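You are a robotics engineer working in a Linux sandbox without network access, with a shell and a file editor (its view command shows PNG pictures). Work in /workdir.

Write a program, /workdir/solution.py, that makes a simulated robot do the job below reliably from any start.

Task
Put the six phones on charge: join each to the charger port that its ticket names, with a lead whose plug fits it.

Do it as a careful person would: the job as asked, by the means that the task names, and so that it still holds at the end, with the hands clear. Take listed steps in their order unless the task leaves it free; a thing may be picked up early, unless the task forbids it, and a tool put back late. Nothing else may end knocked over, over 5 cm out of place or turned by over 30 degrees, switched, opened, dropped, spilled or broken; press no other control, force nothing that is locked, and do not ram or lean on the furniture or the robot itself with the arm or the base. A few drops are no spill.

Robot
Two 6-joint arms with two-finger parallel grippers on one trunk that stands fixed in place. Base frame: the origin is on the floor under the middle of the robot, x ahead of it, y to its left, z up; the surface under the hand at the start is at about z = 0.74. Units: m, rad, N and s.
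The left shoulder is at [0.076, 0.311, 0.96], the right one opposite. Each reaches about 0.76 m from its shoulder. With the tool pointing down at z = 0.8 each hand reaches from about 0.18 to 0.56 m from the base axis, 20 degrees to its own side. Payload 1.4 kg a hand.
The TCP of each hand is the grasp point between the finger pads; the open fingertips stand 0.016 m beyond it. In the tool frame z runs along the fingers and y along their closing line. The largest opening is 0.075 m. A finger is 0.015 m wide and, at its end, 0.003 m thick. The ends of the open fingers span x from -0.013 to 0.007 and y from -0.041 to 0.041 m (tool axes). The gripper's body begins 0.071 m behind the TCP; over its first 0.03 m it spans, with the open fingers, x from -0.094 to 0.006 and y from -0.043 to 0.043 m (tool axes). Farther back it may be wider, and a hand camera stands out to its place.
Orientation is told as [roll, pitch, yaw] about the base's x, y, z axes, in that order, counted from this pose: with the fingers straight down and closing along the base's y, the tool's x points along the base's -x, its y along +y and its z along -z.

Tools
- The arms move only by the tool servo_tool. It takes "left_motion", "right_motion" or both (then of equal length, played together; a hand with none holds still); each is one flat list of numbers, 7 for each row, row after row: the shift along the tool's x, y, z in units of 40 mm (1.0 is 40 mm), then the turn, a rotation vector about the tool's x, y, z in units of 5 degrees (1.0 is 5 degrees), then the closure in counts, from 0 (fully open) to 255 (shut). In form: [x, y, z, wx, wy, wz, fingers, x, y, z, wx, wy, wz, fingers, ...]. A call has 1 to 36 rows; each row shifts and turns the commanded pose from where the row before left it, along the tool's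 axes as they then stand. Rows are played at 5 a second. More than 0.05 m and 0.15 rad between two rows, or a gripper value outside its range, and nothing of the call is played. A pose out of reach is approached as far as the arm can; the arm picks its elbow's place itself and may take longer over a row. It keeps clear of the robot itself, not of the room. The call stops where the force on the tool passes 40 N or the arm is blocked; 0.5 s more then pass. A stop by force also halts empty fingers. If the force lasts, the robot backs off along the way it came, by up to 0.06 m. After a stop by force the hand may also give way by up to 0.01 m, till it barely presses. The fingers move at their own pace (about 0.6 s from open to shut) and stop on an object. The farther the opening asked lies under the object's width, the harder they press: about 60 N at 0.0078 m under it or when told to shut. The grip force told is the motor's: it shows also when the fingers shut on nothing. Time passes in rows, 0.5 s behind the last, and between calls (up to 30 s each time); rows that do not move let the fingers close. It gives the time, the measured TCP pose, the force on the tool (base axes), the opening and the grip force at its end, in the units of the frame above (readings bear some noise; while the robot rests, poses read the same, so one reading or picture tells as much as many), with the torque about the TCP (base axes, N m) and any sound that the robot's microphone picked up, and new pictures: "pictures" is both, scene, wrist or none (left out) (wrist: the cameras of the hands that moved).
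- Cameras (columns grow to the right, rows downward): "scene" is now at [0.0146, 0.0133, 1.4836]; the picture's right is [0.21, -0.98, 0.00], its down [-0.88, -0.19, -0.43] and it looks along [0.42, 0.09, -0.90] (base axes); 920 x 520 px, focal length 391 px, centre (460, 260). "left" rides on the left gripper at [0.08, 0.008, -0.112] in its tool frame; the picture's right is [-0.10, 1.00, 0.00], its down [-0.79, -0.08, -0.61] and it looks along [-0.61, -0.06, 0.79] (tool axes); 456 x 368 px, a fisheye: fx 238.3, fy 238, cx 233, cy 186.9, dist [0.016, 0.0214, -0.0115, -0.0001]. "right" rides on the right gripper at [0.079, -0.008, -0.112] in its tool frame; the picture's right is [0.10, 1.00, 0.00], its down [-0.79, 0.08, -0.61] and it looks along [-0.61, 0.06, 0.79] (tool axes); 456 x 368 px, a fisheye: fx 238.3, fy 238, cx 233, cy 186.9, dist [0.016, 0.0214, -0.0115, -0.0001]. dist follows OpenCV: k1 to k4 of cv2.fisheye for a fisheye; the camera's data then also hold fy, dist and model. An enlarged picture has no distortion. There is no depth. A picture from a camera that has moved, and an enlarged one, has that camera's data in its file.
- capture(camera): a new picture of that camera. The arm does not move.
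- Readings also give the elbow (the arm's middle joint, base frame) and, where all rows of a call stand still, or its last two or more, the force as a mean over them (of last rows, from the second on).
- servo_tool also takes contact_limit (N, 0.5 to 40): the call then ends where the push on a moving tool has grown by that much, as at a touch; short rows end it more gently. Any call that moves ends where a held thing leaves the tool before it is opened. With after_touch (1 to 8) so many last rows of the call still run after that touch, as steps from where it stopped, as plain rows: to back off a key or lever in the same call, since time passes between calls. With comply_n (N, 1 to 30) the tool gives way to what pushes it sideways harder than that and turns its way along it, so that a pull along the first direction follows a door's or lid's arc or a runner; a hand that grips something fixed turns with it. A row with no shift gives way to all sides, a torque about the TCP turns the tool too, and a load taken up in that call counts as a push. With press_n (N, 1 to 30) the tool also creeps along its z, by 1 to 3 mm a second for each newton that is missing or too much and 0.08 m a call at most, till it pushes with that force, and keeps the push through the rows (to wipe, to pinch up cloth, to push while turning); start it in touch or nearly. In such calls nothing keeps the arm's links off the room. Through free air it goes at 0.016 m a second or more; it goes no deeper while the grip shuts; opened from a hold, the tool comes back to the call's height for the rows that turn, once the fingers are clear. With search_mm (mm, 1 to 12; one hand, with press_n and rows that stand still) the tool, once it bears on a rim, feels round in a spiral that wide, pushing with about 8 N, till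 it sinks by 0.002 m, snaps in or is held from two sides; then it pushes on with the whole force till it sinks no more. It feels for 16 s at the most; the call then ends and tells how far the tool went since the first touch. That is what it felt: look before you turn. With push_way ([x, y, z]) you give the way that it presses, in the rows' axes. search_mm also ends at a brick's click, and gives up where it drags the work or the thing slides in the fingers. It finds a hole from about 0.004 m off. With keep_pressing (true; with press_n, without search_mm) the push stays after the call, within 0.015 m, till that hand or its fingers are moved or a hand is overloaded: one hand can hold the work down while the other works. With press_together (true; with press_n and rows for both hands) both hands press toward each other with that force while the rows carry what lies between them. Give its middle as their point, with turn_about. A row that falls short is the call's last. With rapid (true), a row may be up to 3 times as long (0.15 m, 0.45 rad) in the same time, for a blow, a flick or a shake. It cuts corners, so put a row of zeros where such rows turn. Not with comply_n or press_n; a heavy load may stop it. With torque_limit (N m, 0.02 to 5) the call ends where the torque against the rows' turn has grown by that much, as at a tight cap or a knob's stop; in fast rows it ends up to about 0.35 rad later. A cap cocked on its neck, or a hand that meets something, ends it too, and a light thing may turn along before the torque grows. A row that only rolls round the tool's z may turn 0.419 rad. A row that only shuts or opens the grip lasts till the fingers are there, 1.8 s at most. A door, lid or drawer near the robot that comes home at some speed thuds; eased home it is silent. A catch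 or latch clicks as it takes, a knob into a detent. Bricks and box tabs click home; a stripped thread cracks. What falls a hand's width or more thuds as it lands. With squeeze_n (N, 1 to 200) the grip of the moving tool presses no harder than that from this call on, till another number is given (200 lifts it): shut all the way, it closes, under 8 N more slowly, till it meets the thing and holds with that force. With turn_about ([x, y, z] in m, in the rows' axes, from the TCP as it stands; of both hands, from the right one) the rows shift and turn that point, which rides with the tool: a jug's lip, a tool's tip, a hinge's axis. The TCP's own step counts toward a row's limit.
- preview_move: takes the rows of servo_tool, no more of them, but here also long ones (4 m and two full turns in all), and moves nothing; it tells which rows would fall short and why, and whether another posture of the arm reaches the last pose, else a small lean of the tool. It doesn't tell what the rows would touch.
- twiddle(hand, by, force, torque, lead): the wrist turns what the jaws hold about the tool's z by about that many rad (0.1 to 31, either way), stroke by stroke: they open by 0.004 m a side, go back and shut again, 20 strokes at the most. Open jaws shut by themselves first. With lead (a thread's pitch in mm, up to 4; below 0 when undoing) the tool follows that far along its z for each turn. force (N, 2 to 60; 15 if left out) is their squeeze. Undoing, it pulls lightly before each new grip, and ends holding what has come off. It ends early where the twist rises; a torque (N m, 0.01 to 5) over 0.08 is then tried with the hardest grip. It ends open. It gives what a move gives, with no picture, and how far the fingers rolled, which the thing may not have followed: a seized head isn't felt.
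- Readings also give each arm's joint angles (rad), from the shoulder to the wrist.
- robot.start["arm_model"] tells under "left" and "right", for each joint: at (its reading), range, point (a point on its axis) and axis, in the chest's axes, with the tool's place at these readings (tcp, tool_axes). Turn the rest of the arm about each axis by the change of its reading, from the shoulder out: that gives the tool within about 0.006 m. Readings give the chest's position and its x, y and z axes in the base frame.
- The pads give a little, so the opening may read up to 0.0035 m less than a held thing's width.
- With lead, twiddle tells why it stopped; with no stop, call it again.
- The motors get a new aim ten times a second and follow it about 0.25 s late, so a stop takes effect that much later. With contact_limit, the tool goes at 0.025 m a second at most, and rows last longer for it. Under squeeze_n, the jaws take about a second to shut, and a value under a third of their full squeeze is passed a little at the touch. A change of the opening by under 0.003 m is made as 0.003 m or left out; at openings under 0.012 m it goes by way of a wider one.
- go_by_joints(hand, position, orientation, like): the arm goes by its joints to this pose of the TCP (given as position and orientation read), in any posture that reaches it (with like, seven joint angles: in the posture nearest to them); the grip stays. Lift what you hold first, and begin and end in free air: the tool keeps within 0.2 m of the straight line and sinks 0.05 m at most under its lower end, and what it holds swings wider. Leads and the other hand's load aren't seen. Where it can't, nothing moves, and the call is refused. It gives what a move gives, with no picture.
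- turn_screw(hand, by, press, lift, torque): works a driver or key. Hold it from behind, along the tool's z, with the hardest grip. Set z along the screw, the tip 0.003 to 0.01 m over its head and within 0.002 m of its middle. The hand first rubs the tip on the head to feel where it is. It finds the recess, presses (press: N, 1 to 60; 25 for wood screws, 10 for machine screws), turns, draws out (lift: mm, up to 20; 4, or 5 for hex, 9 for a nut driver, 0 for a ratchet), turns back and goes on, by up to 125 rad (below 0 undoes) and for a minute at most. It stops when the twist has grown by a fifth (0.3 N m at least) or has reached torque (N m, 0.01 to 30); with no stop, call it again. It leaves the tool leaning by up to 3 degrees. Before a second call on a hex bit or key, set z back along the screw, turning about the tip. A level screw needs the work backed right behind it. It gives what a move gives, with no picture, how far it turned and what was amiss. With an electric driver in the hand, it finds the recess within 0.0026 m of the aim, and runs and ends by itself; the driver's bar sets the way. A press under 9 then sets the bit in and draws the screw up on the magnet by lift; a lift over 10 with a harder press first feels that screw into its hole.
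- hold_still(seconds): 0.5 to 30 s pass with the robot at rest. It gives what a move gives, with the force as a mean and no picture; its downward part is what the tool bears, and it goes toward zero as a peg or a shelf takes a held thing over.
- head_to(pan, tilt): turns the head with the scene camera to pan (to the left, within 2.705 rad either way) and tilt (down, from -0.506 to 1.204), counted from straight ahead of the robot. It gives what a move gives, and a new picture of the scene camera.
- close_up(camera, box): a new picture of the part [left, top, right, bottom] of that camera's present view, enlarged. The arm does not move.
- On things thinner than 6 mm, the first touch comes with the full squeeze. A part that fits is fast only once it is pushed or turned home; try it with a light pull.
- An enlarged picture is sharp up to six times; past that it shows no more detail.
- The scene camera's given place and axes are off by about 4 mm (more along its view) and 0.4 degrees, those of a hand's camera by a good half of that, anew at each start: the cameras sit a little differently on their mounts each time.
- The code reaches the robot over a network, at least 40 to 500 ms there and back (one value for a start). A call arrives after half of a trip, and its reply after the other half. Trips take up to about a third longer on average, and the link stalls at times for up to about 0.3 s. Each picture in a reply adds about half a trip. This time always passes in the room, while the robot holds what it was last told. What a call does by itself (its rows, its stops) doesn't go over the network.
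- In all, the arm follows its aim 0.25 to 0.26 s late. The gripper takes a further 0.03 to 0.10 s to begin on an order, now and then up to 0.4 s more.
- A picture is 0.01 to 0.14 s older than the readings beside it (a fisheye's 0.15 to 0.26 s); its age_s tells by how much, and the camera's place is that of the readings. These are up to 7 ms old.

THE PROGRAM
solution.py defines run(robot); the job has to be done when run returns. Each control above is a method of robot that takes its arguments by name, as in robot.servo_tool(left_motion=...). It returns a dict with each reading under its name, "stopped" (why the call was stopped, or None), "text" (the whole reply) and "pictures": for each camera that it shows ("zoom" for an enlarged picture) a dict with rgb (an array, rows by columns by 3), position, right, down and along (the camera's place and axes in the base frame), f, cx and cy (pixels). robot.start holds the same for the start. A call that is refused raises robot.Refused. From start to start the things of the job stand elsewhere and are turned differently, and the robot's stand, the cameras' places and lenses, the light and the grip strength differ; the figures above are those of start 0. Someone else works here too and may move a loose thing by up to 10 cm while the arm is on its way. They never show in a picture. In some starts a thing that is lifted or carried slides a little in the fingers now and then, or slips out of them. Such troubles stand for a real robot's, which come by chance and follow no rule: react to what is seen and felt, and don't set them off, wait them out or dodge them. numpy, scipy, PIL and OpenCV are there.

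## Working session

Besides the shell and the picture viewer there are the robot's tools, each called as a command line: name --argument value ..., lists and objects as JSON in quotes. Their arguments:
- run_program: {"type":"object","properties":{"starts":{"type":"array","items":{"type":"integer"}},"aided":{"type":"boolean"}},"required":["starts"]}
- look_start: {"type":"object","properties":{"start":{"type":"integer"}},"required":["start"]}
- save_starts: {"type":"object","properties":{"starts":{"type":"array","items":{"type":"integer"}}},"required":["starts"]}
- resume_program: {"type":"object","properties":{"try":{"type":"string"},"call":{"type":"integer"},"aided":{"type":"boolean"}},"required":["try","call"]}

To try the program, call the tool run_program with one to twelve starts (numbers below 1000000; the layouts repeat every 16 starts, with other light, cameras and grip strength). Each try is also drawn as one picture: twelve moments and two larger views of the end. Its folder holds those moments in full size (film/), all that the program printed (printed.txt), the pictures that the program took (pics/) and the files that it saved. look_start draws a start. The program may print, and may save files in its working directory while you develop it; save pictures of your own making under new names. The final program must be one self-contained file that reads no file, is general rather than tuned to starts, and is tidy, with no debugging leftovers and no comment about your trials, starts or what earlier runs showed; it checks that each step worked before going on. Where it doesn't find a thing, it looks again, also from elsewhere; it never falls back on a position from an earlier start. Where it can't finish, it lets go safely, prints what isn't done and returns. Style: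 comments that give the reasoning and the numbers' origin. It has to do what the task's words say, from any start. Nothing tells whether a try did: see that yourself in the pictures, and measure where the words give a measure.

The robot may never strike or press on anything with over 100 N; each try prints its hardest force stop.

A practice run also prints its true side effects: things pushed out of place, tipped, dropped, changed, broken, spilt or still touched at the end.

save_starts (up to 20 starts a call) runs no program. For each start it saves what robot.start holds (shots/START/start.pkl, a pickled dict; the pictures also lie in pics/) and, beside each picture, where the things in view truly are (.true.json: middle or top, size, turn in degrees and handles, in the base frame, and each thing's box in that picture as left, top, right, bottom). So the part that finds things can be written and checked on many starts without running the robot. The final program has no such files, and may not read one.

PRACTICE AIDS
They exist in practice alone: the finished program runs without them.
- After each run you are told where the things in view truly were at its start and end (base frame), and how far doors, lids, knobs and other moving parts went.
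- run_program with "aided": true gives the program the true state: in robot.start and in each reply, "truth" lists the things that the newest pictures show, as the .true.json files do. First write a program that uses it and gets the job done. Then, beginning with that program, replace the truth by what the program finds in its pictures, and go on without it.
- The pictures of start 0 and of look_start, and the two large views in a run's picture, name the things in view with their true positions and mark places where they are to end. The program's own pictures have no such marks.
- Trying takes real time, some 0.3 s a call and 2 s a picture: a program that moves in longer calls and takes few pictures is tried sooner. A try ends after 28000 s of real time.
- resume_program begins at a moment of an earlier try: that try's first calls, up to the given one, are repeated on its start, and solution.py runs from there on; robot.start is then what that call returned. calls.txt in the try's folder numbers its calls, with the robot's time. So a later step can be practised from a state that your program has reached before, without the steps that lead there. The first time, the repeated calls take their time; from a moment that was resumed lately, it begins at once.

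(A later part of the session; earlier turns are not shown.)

```bash
cd /workdir && cat src/a_geom.py src/b_station.py src/c_scene.py
```

```text
"""Put six phones on charge.

The head camera finds the charger and the phones, reads the tickets, and after every step shows where
the leads lie. A hand takes a plug off the mat, sees with its own camera how the plug sits and where
the port is, rubs the tip over the port till it catches, and pushes till the catch is heard to snap.
A step that fails leaves the hand empty and parked, and the next look at the table decides what follows.

Lengths are in mm and angles in rad, unless said otherwise. Poses are 4 x 4 matrices. The station frame
has its origin on the mat under the middle of the charger's face, x into the charger, y to the left, z up.
"""
from collections import Counter
from contextlib import contextmanager, suppress
from functools import cache
from itertools import product

import cv2
import numpy as np
from scipy import ndimage
from scipy.linalg import block_diag
from scipy.optimize import linear_sum_assignment
from scipy.spatial.transform import Rotation

DEG = np.pi / 180
X, Y, Z = np.eye(3)


class Setback(Exception):
    """A step did not work out; the hand has to let go and the table be looked at anew."""


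# ---------------------------------------------------------------- geometry

def rigid(shift=(0, 0, 0), turn=np.eye(3)):
    pose = np.eye(4)
    pose[:3, :3], pose[:3, 3] = turn, shift
    return pose


def turned(axis, angle):
    return rigid(turn=Rotation.from_rotvec(np.multiply(axis, angle)).as_matrix())


def motion(six):
    """The pose that a shift and a rotation vector stand for."""
    return rigid(six[:3], Rotation.from_rotvec(six[3:]).as_matrix())


def as_six(pose):
    return np.r_[pose[:3, 3], Rotation.from_matrix(pose[:3, :3]).as_rotvec()]


def inverse(pose):
    return rigid(-pose[:3, :3].T @ pose[:3, 3], pose[:3, :3].T)


def carry(pose, points):
    return np.asarray(points, float) @ pose[:3, :3].T + pose[:3, 3]


def between(start, end, part):
    """The pose so far along the straight way from start to end."""
    return start @ motion(as_six(inverse(start) @ end) * part)


def heading(pose):
    return np.arctan2(pose[1, 0], pose[0, 0])


def spread(mm, degrees):
    """Covariance of a pose from the standard deviations of its shifts and turns."""
    return np.diag(np.r_[np.ones(3) * mm, np.ones(3) * degrees * DEG] ** 2)


def corners(xs, ys, zs):
    return np.array([(x, y, z) for x in xs for y in ys for z in zs], float)


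# ---------------------------------------------------------------- pictures

class View:
    """A pinhole picture. `told` is the camera's pose as the robot gives it, `pose` the best
    guess of it in the station frame; its axes are the picture's right, down and along."""

    def __init__(self, picture, correction=np.eye(4)):
        self.rgb = picture["rgb"].astype(np.float32)
        self.f = picture["f"]
        self.centre = np.array([picture["cx"], picture["cy"]]) - 0.5
        self.size = np.array(self.rgb.shape[1::-1])
        self.told = camera_pose(picture)
        self.pose = correction @ self.told

    def pixels(self, seen):
        """Pixels of points given in the camera's frame."""
        return self.centre + self.f * seen[..., :2] / np.maximum(seen[..., 2:], 1.0)

    def project(self, points):
        return self.pixels(carry(inverse(self.pose), points))

    def inside(self, pixels, margin=0):
        return np.all((pixels >= margin) & (pixels <= self.size - 1 - margin), axis=-1)

    def cover(self, solids):
        """Mask of what convex solids hide; each is given by its corners in the station frame."""
        mask = np.zeros(self.rgb.shape[:2], np.uint8)
        for solid in solids:
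            cv2.fillConvexPoly(mask, cv2.convexHull(self.project(solid).round().astype(np.int32)), 1)
        return mask


def camera_pose(picture):
    axes = np.column_stack([picture["right"], picture["down"], picture["along"]])
    return rigid(1000 * np.asarray(picture["position"]), Rotation.from_matrix(axes).as_matrix())


def sample(image, pixels):
    pixels = pixels.astype(np.float32)
    return cv2.remap(image, pixels[..., 0], pixels[..., 1], cv2.INTER_LINEAR, borderMode=cv2.BORDER_REPLICATE)


def lattice(xs, ys, zs):
    """Points of a plane, one of the three being a single number; rows and columns as given."""
    return np.stack(np.meshgrid(xs, ys, zs, indexing="ij"), -1).squeeze()


def flatten(views, points):
    """Picture of a lattice of points, each from the view that has it farthest from its border."""
    image = np.zeros(points.shape[:2] + (3,), np.float32)
    best = np.zeros(points.shape[:2])
    for view in views:
        pixels = view.project(points)
        room = np.minimum(pixels, view.size - 1 - pixels).min(-1)
        image[room > best] = sample(view.rgb, pixels)[room > best]
        best = np.maximum(best, room)
    return image


def profiles(image, pixels, normals, reach):
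    """The image along each normal, in steps of a pixel, averaged a little along the edge."""
    line = pixels[:, None] + normals[:, None] * np.arange(-reach, reach + 1)[:, None]
    side = normals[:, None, ::-1] * (1, -1)
    return np.mean([sample(image, line + side * k) for k in (-1.5, 0, 1.5)], axis=0)


def steepest(slope, fit_to_be_edge, reach):
    """Offset of the steepest allowed place within reach of each profile's middle; nan for none."""
    offsets = np.arange(slope.shape[1]) - slope.shape[1] // 2
    before, after = np.roll(slope, 1, 1), np.roll(slope, -1, 1)
    peak = (slope >= before) & (slope > after) & fit_to_be_edge & (np.abs(offsets) <= reach)
    worth = np.where(peak, slope / (1 + (offsets / reach) ** 2), 0)
    at = np.arange(len(slope)), worth.argmax(1)
    vertex = (before[at] - after[at]) / np.minimum(2 * (before[at] + after[at] - 2 * slope[at]), -1e-6)
    return np.where(worth[at] > 0, offsets[at[1]] + vertex, np.nan)


def fit_pose(view, guess, doubt, outline, find, reaches, noise, change=np.zeros(6)):
    """Fit a thing's edges to a picture, by robust least squares with the guess as a prior.

    guess: the thing's pose in the camera's frame; doubt: its covariance, in the thing's frame.
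    outline(pose) gives points on edges (thing's frame), their normals in the picture and tags;
    find(pixels, normals, tags, reach) how far along its normal each edge is seen.
    reaches: how far to look in each round (mm); noise: the error of one such sighting (mm).
    Returns the correction of the guess, its covariance, the points and which of them agree.
    """
    # A seventh unknown is how far blur and glare push all edges outwards.
    prior, change = np.linalg.inv(block_diag(doubt, 0.08 ** 2)), np.r_[change, 0]
    for reach in reaches:
        pose = guess @ motion(change[:6])
        points, normals, tags = outline(pose)
        if len(points) == 0:
            return change[:6], doubt, points, np.zeros(0, bool)
        seen = carry(pose, points)
        scale = view.f / seen[:, 2]
        offsets = find(view.pixels(seen), normals, tags, max(2, round(reach * np.median(scale))))
        found = np.isfinite(offsets)
        across = np.c_[normals, -np.sum(normals * seen[:, :2], 1) / seen[:, 2]] @ pose[:3, :3]
        slopes = np.c_[across, np.cross(points, across), np.ones(len(points))]
        wanted = np.nan_to_num(offsets) / scale + slopes[:, :6] @ change[:6]
        fine = max(0.15, 0.5 / np.median(scale))  # neither model nor picture is better than this
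        for width in np.maximum(fine, reach * np.array([1, 0.5, 0.3, 0.2, 0.2])):
            weights = found / (1 + ((wanted - slopes @ change) / width) ** 2) / noise ** 2
            known = prior + slopes.T @ (slopes * weights[:, None])
            change = np.linalg.solve(known, slopes.T @ (weights * wanted))
    agree = found & (np.abs(wanted - slopes @ change) < 2.5 * fine)
    return change[:6], np.linalg.inv(known)[:6, :6], points, agree


# ---------------------------------------------------------------- the station

# Sizes of the equipment, measured from pictures.
PORT_HEIGHT = 30.0                       # every port, on the charger and on the cradled phones
PORT_PITCH = 34.0
CHARGER_TOP, CHARGER_HALF = 50.0, 106.0
NUMBER_X, NUMBER_HALF = 21.85, (16.5, 14.0)  # black number plates on the charger's top
PHONE_TOP = 36.7
TICKET_HALF = (20.1, 19.1)
OPENING = {"wide": (6.7, 2.9), "small": (4.5, 1.45), "pin": (1.9, 1.9)}  # half width, half height


class Port:
    def __init__(self, name, kind, y):
        self.name, self.kind = name, kind
        self.place = np.array([0.0, y, PORT_HEIGHT])
        self.colour = None  # of the lead that is plugged in

    def edges(self):
        half_width, half_height = OPENING[self.kind]
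        if self.kind != "pin":
            return panel_edges(self.place, Y * half_width, Z * half_height, 1)
        angles = np.arange(32) * np.pi / 16
        out = np.outer(np.cos(angles), Y) + np.outer(np.sin(angles), Z)
        return np.hstack([self.place + out * half_width, out, np.cross(out, X), np.ones((32, 1))])


def panel_edges(middle, first, second, sign):
    """Samples of a rectangle's edges, kept off its corners: rows of point, outward direction,
    direction along the edge, and +1 where the outside is the brighter side, else -1."""
    rows = []
    for out, along in ((first, second), (-first, second), (second, first), (-second, first)):
        length = np.linalg.norm(along)
        for part in np.linspace(-0.65, 0.65, 7 if length > 4 else 4):
            rows.append(np.r_[middle + out + part * along, out / np.linalg.norm(out), along / length, sign])
    return np.array(rows)


class Station:
    """The charger and the phones in a row with it, as edges that a camera can be located by."""

    def __init__(self):
        self.charger = [Port(f"charger port {k + 1}", "wide", (2.5 - k) * PORT_PITCH) for k in range(6)]
        self.phones = []   # their ports
        self.tickets = []  # middles, in the order of the phones

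    def filled(self):
        return [port for port in self.charger + self.phones if port.colour]

    def obstacles(self):
        """Points on what the fingers can run into: the top edge of the charger and the phones, the
        cradles' posts, which stand out by 8 mm on either side of a phone's port, and the plugs that are in."""
        ys = np.arange(-450.0, 450, 2)
        aside = np.abs(ys[:, None] - [port.place[1] for port in self.phones]).min(1)
        tops = np.where(np.abs(ys) < CHARGER_HALF, CHARGER_TOP, PHONE_TOP)
        edge = np.c_[-8 * ((aside > 17) & (aside < 32)), ys, tops]
        return np.vstack([edge] + [self.plug_in(port) for port in self.filled()])

    @staticmethod
    def plug_in(port):
        """Points on the plug that sits, or will sit, in a port, with its stiff sleeve."""
        shape = SHAPES[port.kind]
        body = corners(np.arange(-shape.length, 0, 4), np.array([-0.5, 0, 0.5]) * shape.width, (-4, 4))
        return port.place + np.vstack([body, corners(-shape.length - np.array([4, 8]), (-2.5, 2.5), (-2.5, 2.5))])

    def edges(self):
        plates = [panel_edges(np.array([NUMBER_X, port.place[1], CHARGER_TOP]),
                              X * NUMBER_HALF[0], Y * NUMBER_HALF[1], 1) for port in self.charger]
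        tickets = [panel_edges(middle, X * TICKET_HALF[0], Y * TICKET_HALF[1], -1) for middle in self.tickets]
        return np.vstack(plates + tickets + [port.edges() for port in self.charger + self.phones if not port.colour])

    def locate(self, view, doubt, hidden=()):
        """Correct view.pose by the edges in sight. Returns the covariance left and the number
        of edge samples that agree, with the share that they make up of those in sight."""
        edges = self.edges()
        mask = view.cover(hidden)
        pixels = view.project(edges[:, :3])
        edges = edges[view.inside(pixels, 5) & (sample(mask, pixels[None])[0] == 0)]
        if len(edges) < 8:
            return doubt, 0, 0.0
        guess = inverse(view.pose)
        change, left, _, agree = fit_edges(view, guess, edges, doubt, (3.0, 2.0, 1.2, 0.7, 0.5),
                                           rough_change(view, edges, doubt))
        view.pose = inverse(guess @ motion(change))
        return left, agree.sum(), agree.mean()


def edge_normals(view, pose, edges):
    """Pixels of edge samples and their normals in the picture, pointing to the brighter side."""
    pixels, out, along = (view.pixels(carry(pose, edges[:, :3] + 0.1 * step))
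                          for step in (0, edges[:, 3:6], edges[:, 6:9]))
    normals = (along - pixels)[:, ::-1] * (1, -1)
    normals *= (np.sign(np.sum(normals * (out - pixels), 1)) * edges[:, 9])[:, None]
    return pixels, normals / (np.linalg.norm(normals, axis=1, keepdims=True) + 1e-12)


def fit_edges(view, guess, edges, doubt, reaches, change=np.zeros(6)):
    grey = view.rgb.mean(2)

    def outline(pose):
        return edges[:, :3], edge_normals(view, pose, edges)[1], None

    def find(pixels, normals, _, reach):
        line = profiles(grey, pixels, normals, reach + 4)
        slope = ndimage.gaussian_filter1d(line, 1.0, order=1)
        return steepest(slope, slope > 2.0 + 0.03 * line, reach)  # well above the cameras' grain

    return fit_pose(view, guess, doubt, outline, find, reaches, 0.4, change)


def rough_change(view, edges, doubt):
    """Where the edges fit the picture best, of all shifts, rolls and distances that the doubt allows.
    The search is done at one pixel to the millimetre."""
    guess, points = inverse(view.pose), edges[:, :3]
    middle, ahead = points.mean(0), view.pose[:3, 2]
    shrink = min(1.0, carry(guess, middle)[2] / view.f)
    slopes = np.stack([(view.pixels(carry(guess @ motion(step), points)) - view.project(points)) / 1e-4
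                       for step in 1e-4 * np.eye(6)], -1)
    reach = int(np.clip(3 * shrink * np.sqrt(np.trace(slopes.mean(0) @ doubt @ slopes.mean(0).T)), 3, 45))
    roll_steps = int(2.5 * np.sqrt(ahead @ doubt[3:, 3:] @ ahead) / DEG)
    towards = np.r_[ahead, np.cross(middle, ahead)]
    range_step = 0.025 * carry(guess, middle)[2]
    range_steps = int(2.5 * np.sqrt(towards @ doubt @ towards) / range_step)

    grey = np.log(cv2.resize(view.rgb.mean(2), None, fx=shrink, fy=shrink, interpolation=cv2.INTER_AREA) + 40)
    rise = np.stack([ndimage.gaussian_filter(grey, 1.0, order=order) for order in ((0, 1), (1, 0))], -1)
    rise = np.pad(np.clip(rise, -0.1, 0.1), ((2 * reach,) * 2, (2 * reach,) * 2, (0, 0)))
    windows = np.lib.stride_tricks.sliding_window_view(rise, (2 * reach + 1,) * 2, axis=(0, 1))
    best, wanted = -np.inf, None
    for roll in np.arange(-roll_steps, roll_steps + 1) * DEG:
        for farther in np.arange(-range_steps, range_steps + 1) * range_step:
            pose = guess @ rigid(middle + ahead * farther) @ turned(ahead, roll) @ rigid(-middle)
            pixels, normals = edge_normals(view, pose, edges)
            u, v = np.clip(((pixels + 0.5) * shrink).astype(int) + reach, 0, np.array(windows.shape[1::-1]) - 1).T
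            score = np.tensordot(normals.astype(np.float32), windows[v, u], 2)
            if score.max() > best:
                shift = np.array(np.unravel_index(score.argmax(), score.shape)[::-1]) - reach
                best, wanted = score.max(), pixels + shift / shrink
    slopes, weight = slopes.reshape(-1, 6), 10 * shrink ** 2 / len(points)
    return np.linalg.solve(np.linalg.inv(doubt) + weight * slopes.T @ slopes,
                           weight * slopes.T @ (wanted - view.project(points)).ravel())


# ---------------------------------------------------------------- the head camera

MAT_IN_BASE = 740.0  # the task gives the height of the surface


def best_match(image, template):
    """Score and middle (row, column) of the place where a template fits an image best."""
    score = cv2.matchTemplate(image, template.astype(np.float32), cv2.TM_CCOEFF_NORMED)
    at = np.unravel_index(score.argmax(), score.shape)
    return score[at], np.array(at) + (np.array(template.shape) - 1) / 2


def find_charger(view):
    """Pose of the station in the base frame, from the white top with its six black plates."""
    step = 2.0
    plan = lattice(np.arange(-10, 75, step), np.arange(-116, 117, step), CHARGER_TOP)
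    template = (plan[..., 0] > -30) & (np.abs(plan[..., 1]) < CHARGER_HALF)
    on_plate = np.abs(plan[..., 1] % PORT_PITCH - PORT_PITCH / 2) < NUMBER_HALF[1]
    template = template * (1 - 0.7 * (on_plate & (np.abs(plan[..., 0] - NUMBER_X) < NUMBER_HALF[0])))
    field = lattice(np.arange(-450, 450, step), np.arange(-550, 550, step), CHARGER_TOP)
    found = []
    for yaw in np.arange(-30, 31, 2) * DEG:
        frame = rigid((500, 0, MAT_IN_BASE)) @ turned(Z, yaw)
        score, at = best_match(flatten([view], carry(frame, field)).mean(2), template)
        found.append((score, frame @ rigid(field[0, 0] + np.r_[at * step, 0] - plan.mean((0, 1)))))
    score, pose = max(found, key=lambda pair: pair[0])
    return pose if score > 0.55 else None


def glyph(image):
    """The largest bright blot of a grey image, cut out and scaled to a common size."""
    labels, _ = ndimage.label(image > (np.percentile(image, 5) + np.percentile(image, 95)) / 2)
    largest = 1 + np.bincount(labels.ravel())[1:].argmax()
    rows, columns = ndimage.find_objects(labels)[largest - 1]
    middle, half = (columns.start + columns.stop - 1) / 2, (rows.stop - rows.start) * 0.35
    grid = lattice(np.linspace(rows.start, rows.stop - 1, 40), np.linspace(middle - half, middle + half, 28), 0)
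    shape = cv2.GaussianBlur(sample((labels == largest).astype(np.float32), grid[..., 1::-1]), (0, 0), 1.0)
    shape -= shape.mean()
    return shape.ravel() / np.linalg.norm(shape)


def find_opening(views, y, kind, slack):
    """How well (up to 1) and at which y the station's face shows an empty port: a dark opening in a light rim."""
    step = 0.2
    near = lattice(0, np.arange(-8, 8.1, step), np.arange(-4, 4.1, step))
    face = lattice(0, y + np.arange(-8 - slack, 8.1 + slack, step), PORT_HEIGHT + np.arange(-6, 6.1, step))
    if kind == "pin":
        gap = np.linalg.norm(near, axis=2) - OPENING[kind][0]
    else:
        gap = (np.abs(near[..., 1:]) - OPENING[kind]).max(2)
    light = (gap > 0) * np.where((gap < 0.7) | (kind == "wide"), 1, 0.4)  # the charger is white all round
    score, (row, _) = best_match(flatten(views, face).min(2), ndimage.gaussian_filter(light, 2))
    return score, face[0, 0, 1] + row * step


class Head:
    """The scene camera: surveys the station once and shows the mat whenever it is asked to."""

    def __init__(self, robot):
        self.robot = robot
        self.station = Station()
        self.overview = None
        self.correction = np.eye(4)  # from the base frame, as this camera has it, to the station frame
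        self.jobs = []               # (a phone's port, the charger port that its ticket names)

    def zoom(self, point, width):
        """An enlarged picture that is about so many mm wide at a point."""
        self.overview.pose = self.correction @ self.overview.told
        size = self.overview.size
        half = np.maximum(width / 2 * self.overview.f / carry(inverse(self.overview.pose), point)[2], size[0] / 12)
        half = half * size / size[0]
        middle = np.clip(self.overview.project(point), half, size - half)
        box = [int(v) for v in np.r_[middle - half, middle + half]]
        return View(self.robot.close_up(camera="scene", box=box)["pictures"]["zoom"], self.correction)

    def survey(self):
        """Find the charger, the phones and their ports, and read the tickets."""
        for pan, tilt in ((0.0, 0.95), (0.0, 0.85), (0.25, 0.95), (-0.25, 0.95), (0.0, 1.1)):
            self.overview = View(self.robot.head_to(pan=pan, tilt=tilt)["pictures"]["scene"])
            pose = find_charger(self.overview)
            if pose is None:
                continue
            self.station, self.correction = Station(), inverse(pose)
            self.register(self.zoom((20, 0, 40), 300), spread((6, 6, 6), (0.5, 0.5, 2)))
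            views = [self.zoom((40, y, 40), 360) for y in (270, 0, -270)]
            self.find_phones(views)
            if len(self.station.phones) == 6 and self.read_tickets(views):
                return True
        return False

    def register(self, view, doubt):
        _, count, _ = self.station.locate(view, doubt)
        if count > 100:
            self.correction = view.pose @ inverse(view.told)

    def find_phones(self, views):
        """Each yellow ticket marks a phone; its port is in the end face, in line with the ticket."""
        plan = lattice(np.arange(10, 130, 0.5), np.arange(-440, 440, 0.5), PHONE_TOP)
        image = flatten(views, plan)
        yellow = image[..., :2].min(2) - image[..., 2]
        labels, _ = ndimage.label(ndimage.binary_fill_holes(yellow > 0.5 * np.percentile(yellow, 97)))
        for rows, columns in reversed(sorted(ndimage.find_objects(labels), key=lambda box: box[1].start)):
            patch = plan[rows, columns].reshape(-1, 3)
            if np.abs(np.ptp(patch, axis=0)[:2] / 2 - TICKET_HALF).max() > 2.5:
                continue
            ticket = patch.mean(0)
            view = max(views, key=lambda v: -abs(v.project(ticket)[0] - v.size[0] / 2))
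            _, y, kind = max((*find_opening([view], ticket[1], kind, 5), kind) for kind in ("small", "pin"))
            edges = panel_edges(ticket, X * TICKET_HALF[0], Y * TICKET_HALF[1], -1)
            shift = fit_edges(view, inverse(view.pose), edges, spread((2, 2, 0.01), 0.001), (1.5, 0.7))[0]
            self.station.phones.append(Port(f"phone {len(self.station.phones) + 1} from the left", kind, y))
            self.station.tickets.append(ticket + shift[:3])

    def read_tickets(self, views):
        """The tickets are in the type of the charger's own numbers, which so serve as patterns."""
        numbers = [glyph(flatten(views, lattice(np.arange(15, -15, -0.3), np.arange(12, -12, -0.3), 0)
                                 + (NUMBER_X, port.place[1], CHARGER_TOP)).mean(2)) for port in self.station.charger]
        written = [glyph(-flatten(views, lattice(np.arange(10, -19.5, -0.3), np.arange(14, -14, -0.3), 0)
                                  + ticket).mean(2)) for ticket in self.station.tickets]
        likeness = np.array(written) @ np.array(numbers).T
        phones, ports = linear_sum_assignment(-likeness)
        self.jobs = [(self.station.phones[i], self.station.charger[j]) for i, j in zip(phones, ports)]
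        return likeness[phones, ports].min() > 0.6
```

```bash
cd /workdir && cat src/d_plugs.py src/f_table.py
```

```text
# ---------------------------------------------------------------- plugs and leads

class Shape:
    """A kind of plug. Its frame has the origin in the middle of the body's front face, which
    rests on the port when the plug is home, x along the metal tip and y across the flats."""

    def __init__(self, length, width, height, tip, tip_width, tip_height):
        self.length, self.width, self.height, self.tip = length, width, height, tip
        self.middle = np.array([-length / 2, 0, 0])
        self.body = np.vstack([self.ring(x, width - 2 * bevel, height - 2 * bevel, 0.3 * height - bevel)
                               for x, bevel in ((0, 0.75), (-0.75, 0), (0.75 - length, 0), (-length, 0.75))])
        self.metal = np.vstack([self.ring(x, tip_width, tip_height * taper, 0.2) for x, taper in
                                ((0, 1), (tip - 2, 1), (tip, 0.4))])
        self.hull = corners((-length - 4, 1), (-width / 2 - 2, width / 2 + 2), (-height / 2 - 2, height / 2 + 2))
        # The edges between the rear face and the top and sides, as in panel_edges, and those faces' normals.
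        faces = [(Z, height, Y, width), (Y, width, Z, height), (-Y, width, Z, height)]
        self.creases = np.array([[*(X * (0.75 - length) + up * depth / 2 + along * part * (span / 2 - 0.3 * height)),
                                  *-X, *along, 1, *up]
                                 for up, depth, along, span in faces for part in np.linspace(-1, 1, 16)])
        self.sleeve = np.vstack([self.ring(-length, 6, 6, 3), self.ring(-length - 14, 4, 4, 2)])

    @staticmethod
    def ring(x, width, height, radius):
        """A cross-section with rounded corners."""
        angles = (np.arange(24) + 0.5) * np.pi / 12
        way = np.c_[np.cos(angles), np.sin(angles)]
        return np.c_[np.full(24, x), np.sign(way) * (width / 2 - radius, height / 2 - radius) + way * radius]


SHAPES = {  # measured from pictures
    "wide": Shape(28.0, 16.0, 9.0, 9.0, 12.0, 4.8),
    "small": Shape(24.0, 12.1, 7.7, 6.0, 8.0, 2.6),
    "pin": Shape(24.0, 8.4, 8.5, 14.0, 3.0, 3.0),
}

# The leads' colours as multiples of the mat's, which takes out the light and the camera's cast.
COLOURS = {
    "black": (0.48, 0.46, 0.45), "white": (1.80, 1.78, 1.72), "teal": (0.50, 1.14, 1.10),
    "pink": (1.72, 1.02, 1.22), "brown": (0.97, 0.71, 0.53), "yellow": (1.70, 1.42, 0.45),
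}
OPPONENTS = np.array([1, -0.5 + 0.866j, -0.5 - 0.866j])  # rgb to a plane with grey at 0 and hue as angle


def ramp(value, low, high):
    return np.clip((value - low) / (high - low), 0, 1)


def own_tint(colour):
    return np.dot(COLOURS[colour], OPPONENTS) / (np.mean(COLOURS[colour]) + 0.1)


def likeness(rgb, colour):
    """How much pixels, given as multiples of the mat's colour, look like a lead (0 to 1)."""
    light = rgb.mean(-1)
    tint = rgb @ OPPONENTS / (light + 0.1)
    if colour == "black":
        return ramp(light, 0.72, 0.58) * ramp(np.abs(tint), 0.35, 0.22)
    if colour == "white":
        return ramp(light, 1.15, 1.35) * ramp(np.abs(tint), 0.3, 0.2)
    tint = tint / own_tint(colour)
    return ramp(np.abs(tint), 0.3, 0.6) * ramp(np.abs(np.angle(tint)), 17 * DEG, 10 * DEG)


def contrast(rgb, colour):
    """A sum of the channels that is high on a lead; being linear, it keeps blurred edges in place."""
    if colour in ("black", "white"):
        return rgb.mean(-1) * (1 if colour == "white" else -1)
    own = np.array(COLOURS[colour]) @ OPPONENTS
    return (rgb @ OPPONENTS / own).real


def silhouette(view, pose, points):
    """Samples half a millimetre apart on the outline of a convex solid: the points, in the
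    solid's frame, and their outward normals in the picture."""
    seen = carry(pose, points)
    pixels = view.pixels(seen)
    hull = cv2.convexHull(pixels.astype(np.float32), returnPoints=False).ravel()
    hull = np.r_[hull, hull[0]]
    sides = np.diff(pixels[hull], axis=0)
    way = np.r_[0, np.cumsum(np.linalg.norm(sides, axis=1))]
    at = np.arange(0, way[-1], 0.5 * view.f / seen[0, 2])
    normals = sides[np.searchsorted(way, at, "right") - 1][:, ::-1] * (1, -1)
    samples = np.column_stack([np.interp(at, way, points[hull, k]) for k in range(3)])
    return samples, normals / np.linalg.norm(normals, axis=1, keepdims=True)


def fit_plug(view, mat, colour, kind, guess, doubt, reaches, hidden=(), shaded=False):
    """Fit a plug's body to its outline; poses are in the station frame. Returns the pose, its
    covariance and the share of the outline that agrees. Where the hand shades the plug's top, the
    crease between that and the light rear face is fitted too; it tells pitch from distance."""
    rgb, mask, shape = view.rgb / mat, view.cover(hidden), SHAPES[kind]

    def outline(pose):
        points, normals = silhouette(view, pose, shape.body)
        pixels = view.pixels(carry(pose, points))
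        sleeve = cv2.convexHull(view.pixels(carry(pose, shape.sleeve)).astype(np.float32))
        keep = view.inside(pixels, 3) & (sample(mask, pixels[None])[0] == 0)
        keep &= [cv2.pointPolygonTest(sleeve, pixel, False) < 0 for pixel in pixels]
        crease = shape.creases[shaded & (shape.creases[:, 10:] @ guess[2, :3] > 0.6)]
        return (np.vstack([points[keep], crease[:, :3]]),
                np.vstack([normals[keep], edge_normals(view, pose, crease)[1]]),
                np.r_[np.ones(keep.sum(), bool), np.zeros(len(crease), bool)])

    def find(pixels, normals, outside, reach):
        line = profiles(rgb, pixels, normals, reach + 4)
        slope = -ndimage.gaussian_filter1d(contrast(line, colour), 1.0, order=1)
        inner, outer = np.roll(line, 3, 1), np.roll(line, -3, 1)
        light, grey = inner.mean(-1), np.abs(inner @ OPPONENTS) < 0.3 * inner.mean(-1)
        if colour == "white":  # shade dims it to the mat's grey, and gloss lifts black nearly as far
            fits = grey & (light > 0.6)
        elif colour == "black":
            fits = grey & (light < 0.9) & (light < 0.88 * outer.mean(-1))
        else:
            fits = (likeness(inner, colour) > 0.4) & (contrast(outer, colour) < 0.6 * contrast(inner, colour))
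        rise = ndimage.gaussian_filter1d(np.log(line.mean(-1) + 0.2), 1.0, order=1)
        rise *= (likeness(inner, colour) > 0.4) | grey & (colour in ("black", "white"))
        return np.where(outside, steepest(slope, fits & (slope > 0.015), reach), steepest(rise, rise > 0.012, reach))

    change, left, points, agree = fit_pose(view, inverse(view.pose) @ guess, doubt, outline, find, reaches, 0.5)
    return guess @ motion(change), left, agree.mean() if len(agree) else 0.0


def strange_area(view, mat, colour, face, hidden):
    """How many square mm of a plug's face, given by its corners, show a patch of another lead's colour."""
    rgb = cv2.GaussianBlur(view.rgb, (0, 0), 2) / mat
    shown, light = view.cover([face]) > view.cover(hidden), rgb.mean(2)
    tint = rgb @ OPPONENTS / (light + 0.1)
    if not shown.any():
        return 0.0
    if colour in ("black", "white"):
        strange = (np.abs(tint) > 0.25) | (light > 1 if colour == "black" else light < 0.3)
    else:
        tint = tint / own_tint(colour)
        strange = (tint.real < 0.35 * np.median(tint.real[shown])) | (np.abs(tint.imag) > 0.2 + 0.3 * tint.real)
    scale = view.f / np.linalg.norm(face.mean(0) - view.pose[:3, 3])
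    disc = cv2.getStructuringElement(cv2.MORPH_ELLIPSE, (int(1.5 * scale) | 1,) * 2)  # takes out glints and fringes
    return cv2.morphologyEx((strange & shown).astype(np.uint8), cv2.MORPH_OPEN, disc).sum() / scale ** 2


def template(kind, yaw):
    """What a plug that lies on the mat looks like in a plan of 1 mm cells, about its body's middle:
    the lead's colour on the body and the sleeve, and none in a band around the body."""
    shape = SHAPES[kind]
    x, y, _ = np.moveaxis(carry(turned(Z, -yaw), lattice(np.arange(-36, 37), np.arange(-36, 37), 0)), -1, 0)
    beyond = np.maximum(np.abs(x) - shape.length / 2 - 1, np.abs(y) - shape.width / 2)
    body = beyond < -0.5
    sleeve = (x < -shape.length / 2 - 3) & (x > -shape.length / 2 - 19) & (np.abs(y) < 1.6)
    band = (beyond > 2) & (beyond < 5) & ((x > 0) | (np.abs(y) > 4.5))
    return (0.8 * body / body.sum() + 0.2 * sleeve / sleeve.sum() - 1.2 * band / band.sum()).astype(np.float32)


def plug_candidates(mask, kind):
    """Places in a plan where the body of such a plug may lie: (score, row, column, yaw), best first."""
    thick = cv2.distanceTransform((cv2.blur(mask, (3, 3)) > 0.5).astype(np.uint8), cv2.DIST_L2, 5) > 2.9
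    padded, found = np.pad(mask, 50), []
    yaws = np.arange(-180, 180, 7.5) * DEG
    templates = [template(kind, yaw) for yaw in yaws]
    for rows, columns in ndimage.find_objects(ndimage.label(ndimage.binary_dilation(thick, iterations=3))[0]):
        window = padded[rows.start + 10:rows.stop + 90, columns.start + 10:columns.stop + 90]
        score = np.array([cv2.matchTemplate(window, pattern, cv2.TM_CCORR) for pattern in templates])
        top = score.max(0)
        for row, column in zip(*np.nonzero((top == ndimage.maximum_filter(top, 13)) & (top > 0.35))):
            found.append((top[row, column], rows.start + row - 4, columns.start + column - 4,
                          yaws[score[:, row, column].argmax()]))
    inside = [find for find in found if 0 <= find[1] < mask.shape[0] and 0 <= find[2] < mask.shape[1]]
    return sorted(inside, reverse=True)


# ---------------------------------------------------------------- what lies on the mat

GRIP_AT = 0.65   # where the fingertips take a plug's body, as a share of its length from the front
TILT = 30 * DEG  # forward, so that the hand reaches the ports and its fingers clear the charger's top


def grasp_pose(footing):
    """The tool pose with the fingertips on either side of a place, in line with its heading."""
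    return footing @ hand_pose((0, 0, 0), 0, TILT) @ rigid(-FINGERTIP)


class Plug:
    def __init__(self, colour, kind, pose, quality=0.0):
        self.colour, self.kind, self.shape, self.pose = colour, kind, SHAPES[kind], pose
        self.quality = quality  # of the sighting: 1.5 for a plug in plain view, under 1 for a mere stretch of cord
        self.hold = np.eye(4)   # how the grasp is to differ from the usual one

    @property
    def middle(self):
        return carry(self.pose, self.shape.middle)

    def __str__(self):
        return f"{self.colour} {self.kind} plug"

    def about_face(self):
        """The same body taken for a plug that points the other way."""
        return Plug(self.colour, self.kind, self.pose @ rigid(-self.shape.length * X) @ turned(Z, np.pi), self.quality)

    @property
    def pitch(self):
        """How far its nose points down."""
        return -np.arcsin(self.pose[2, 0])

    def footing(self):
        """The place where the fingertips are to close on it, with its heading: on the mat, unless
        the plug is higher up than the error of a sighting can account for."""
        spot = carry(self.pose, -GRIP_AT * self.shape.length * X) - Z * self.shape.height / 2
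        return rigid(spot * (1, 1, spot[2] > 3)) @ turned(Z, heading(self.pose))

    def grasp(self, ahead=0):
        """The tool pose that takes it, or one that lies so much farther ahead. It follows a marked pitch."""
        dip = np.clip(self.pitch - np.clip(self.pitch, -6 * DEG, 6 * DEG), -8 * DEG, 25 * DEG)
        return grasp_pose(self.footing() @ rigid(ahead * X) @ self.hold @ turned(Y, dip))


class Table:
    """The mat as the head camera sees it now: a plan of 1 mm cells with a mask for each lead."""

    PLAN = lattice(np.arange(-404.0, -4), np.arange(-560.0, 560), 5)

    def __init__(self, views, station):
        self.views, self.station = views, station
        self.eye = views[0].pose[:3, 3]
        image = flatten(views, self.PLAN)
        usual = np.median(image[200:, 200:-200][image[200:, 200:-200].any(2)], axis=0)
        # The table's wooden edge has the colour of a lead: keep to the hull of the mat's largest patch.
        ratio = image / usual
        plain = (np.abs(ratio @ OPPONENTS) < 0.13 * ratio.mean(2)) & (np.abs(ratio.mean(2) - 1) < 0.35)
        plain = cv2.morphologyEx(plain.astype(np.uint8), cv2.MORPH_OPEN, np.ones((5, 5)))
        labels, _ = ndimage.label(cv2.morphologyEx(plain, cv2.MORPH_CLOSE, np.ones((9, 9))))
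        patch = (labels == np.bincount(labels.ravel())[1:].argmax() + 1).astype(np.uint8)
        ground = cv2.fillConvexPoly(patch, cv2.convexHull(cv2.findNonZero(patch)), 1) * image.any(2)
        # The light is uneven, so the mat's colour is taken locally, as the median over 6 cm.
        coarse = np.where((ground * plain)[..., None], image, usual)[2::4, 2::4].astype(np.uint8)
        self.mat = cv2.resize(cv2.blur(cv2.medianBlur(coarse, 15).astype(np.float32), (5, 5)), ground.shape[::-1])
        # Along the station's foot runs a band of shade, which is not to be taken for the black lead.
        band = (image / self.mat)[-40:].mean(2)
        self.mat[-40:] *= np.clip(ndimage.median_filter(band, (1, 81)), 0.55, 1)[..., None]
        self.masks = {colour: (likeness(image / self.mat, colour) * ground).astype(np.float32) for colour in COLOURS}
        for port in station.phones:  # the cradles are as dark as a lead
            self.masks["black"][(self.PLAN[..., 0] > -13) & (np.abs(self.PLAN[..., 1] - port.place[1]) < 55)] = 0
        self.covered = np.max(list(self.masks.values()), axis=0)
        for port in station.filled():
            self.masks[port.colour] *= 1 - self.hidden_by(carry(rigid(port.place), SHAPES[port.kind].hull))
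        self.cords = {colour: self.points(colour) for colour in COLOURS}

    def at_height(self, points, heights):
        """Points moved along the head camera's lines of sight."""
        return self.eye + (points - self.eye) * ((heights - self.eye[2]) / (points[..., 2] - self.eye[2]))[..., None]

    def cells(self, points):
        """Column and row at which the plan shows points."""
        return (self.at_height(points, self.PLAN[0, 0, 2]) - self.PLAN[0, 0])[..., 1::-1]

    def hidden_by(self, solid):
        mask = np.zeros(self.PLAN.shape[:2], np.uint8)
        return cv2.fillConvexPoly(mask, cv2.convexHull(self.cells(solid).round().astype(np.int32)), 1)

    def tidied(self, colour):
        """A lead's mask without specks."""
        mask = self.masks[colour] > 0.5
        if colour == "black":  # the shadows at the foot of the station and of the other leads are as dark
            others = np.max([self.masks[other] for other in COLOURS if other != colour], axis=0) > 0.5
            mask &= ~ndimage.binary_dilation(others, np.ones((9, 9))) & (self.PLAN[..., 0] < -24)
        labels, _ = ndimage.label(ndimage.binary_opening(mask, np.ones((2, 2))))
        return (labels > 0) & (np.bincount(labels.ravel())[labels] > 30)

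    def points(self, colour):
        """Points 2 mm apart all over a lead. From a port its cord hangs out some 15 cm before it meets the mat."""
        points = self.PLAN[::2, ::2][self.tidied(colour)[::2, ::2]]
        ports = [port.place for port in self.station.filled() if port.colour == colour]
        if not ports:
            return points
        distance = np.linalg.norm((points[:, None] - ports)[..., :2], axis=2).min(1)
        return self.at_height(points, np.interp(distance, (45, 160), (PORT_HEIGHT, 5)))

    def fit(self, colour, kind, guess, doubt, reaches):
        middle = carry(guess, SHAPES[kind].middle)
        view = max(self.views, key=lambda v: np.minimum(v.project(middle), v.size - v.project(middle)).min())
        mat = sample(self.mat, self.cells(middle)[None, None])[0, 0]
        pose, _, share = fit_plug(view, mat, colour, kind, guess, doubt, reaches)
        return Plug(colour, kind, pose, share)

    def sightings(self, colour, kind):
        """Where such a plug may lie, the best first."""
        shape, found = SHAPES[kind], []
        for score, row, column, yaw in plug_candidates(self.masks[colour], kind)[:6]:
            lying = rigid(self.at_height(self.PLAN[row, column], shape.height / 2)) @ turned(Z, yaw)
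            fits = [self.fit(colour, kind, lying @ rigid(X * shift - shape.middle),
                             spread((3, 1.5, 0.3), (3, 2, 6)), (3, 2, 1, 1)) for shift in (-4, 0, 4)]
            found.append(max(fits, key=lambda plug: plug.quality))
            cord = [self.cells(place[:3, 3] + 2 * Z) for place in self.cord_behind(found[-1])[3:15]]
            trails = sum(sample(self.masks[colour], cell[None, None])[0, 0] for cell in cord)  # a plug has a cord
            found[-1].quality += 0.5 * score - 0.3 * ramp(trails, 5, 0)
        return sorted(found, key=lambda plug: -plug.quality)

    def at_port(self, port, colour):
        """The plug that sits or hangs in a port."""
        doubt = spread((2.5, 0.3, 0.2), (1, 1, 4))
        fits = [self.fit(colour, port.kind, rigid(port.place - X * out), doubt, (3, 2, 1, 1)) for out in (0, 4, 8)]
        return max(fits, key=lambda plug: plug.quality)

    def gapes(self, port):
        """Whether a port is plainly empty. The limits lie midway between what empty and filled ports score."""
        return find_opening(self.views, port.place[1], port.kind, 1.5)[0] > (0.86 if port.kind == "wide" else 0.42)

    def cord_behind(self, plug):
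        """Places 4 mm apart along the cord behind a plug, each heading for the plug. The cord is
        followed through stretches where other leads cover it, or where it runs in the shade of the station's foot."""
        support = np.maximum(self.masks[plug.colour], 0.4 * np.maximum(self.covered, self.PLAN[..., 0] > -14))
        place, places = plug.footing() @ rigid(X * (GRIP_AT - 1) * plug.shape.length), []
        ahead = np.outer(-np.arange(2, 15), X) + 2 * Z
        for _ in range(50):
            ways = [place @ turned(Z, angle) for angle in np.array([0, -6, 6, -12, 12, -20, 20, -28, 28]) * DEG]
            lines = np.array([carry(way, ahead) for way in ways])
            scores = (sample(support, self.cells(lines)) * (lines[..., 0] < -2)).mean(1)
            if scores.max() < 0.3 or place[0, 3] < -390:
                break
            place = ways[np.argmax(scores - 0.01 * np.arange(len(ways)))] @ rigid(-4 * X)
            places.append(place)
        return places

    def lying_on(self, plug):
        """For each other lead, at how many places 2 mm apart it covers a plug's cord."""
        line = [carry(place, [(0, 0, 2), (2, 0, 2)]) for place in self.cord_behind(plug)] + [[plug.middle] * 2]
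        return Counter({colour: np.sum(sample(mask, self.cells(np.array(line))) > 0.7)
                        for colour, mask in self.masks.items() if colour != plug.colour})

    def clutter(self, plug, cord):
        """Points of all leads, as if lying on the mat, but for those of a plug and the cord behind it."""
        own = self.cords[plug.colour]
        beyond = np.abs(carry(inverse(plug.pose), self.at_height(own, np.full(len(own), 5))) - plug.shape.middle)
        apart = (beyond[:, 0] > plug.shape.length / 2 + 8) | (beyond[:, 1] > plug.shape.width / 2 + 5)
        for place in cord:
            apart &= np.linalg.norm((own - place[:3, 3])[:, :2], axis=1) > 6.5
        others = [points for colour, points in self.cords.items() if colour != plug.colour]
        return np.vstack([own[apart]] + others) * (1, 1, 0) + 3 * Z

    def clear_spots(self, colour, y):
        """Places on the mat for a plug, those first that are free of other leads and near to y."""
        taken = np.max([mask for other, mask in self.masks.items() if other != colour], axis=0) > 0.5
        room = cv2.distanceTransform((~taken).astype(np.uint8), cv2.DIST_L2, 5)
        spots = lattice(np.arange(-200, -99, 12), np.arange(-360, 361, 12), 0).reshape(-1, 3)
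        way = np.linalg.norm(spots - (-120, y, 0), axis=1)
        worth = np.minimum(sample(room, self.cells(spots)[None])[0], 30) - 0.1 * way
        return spots[np.argsort(-worth)]
```

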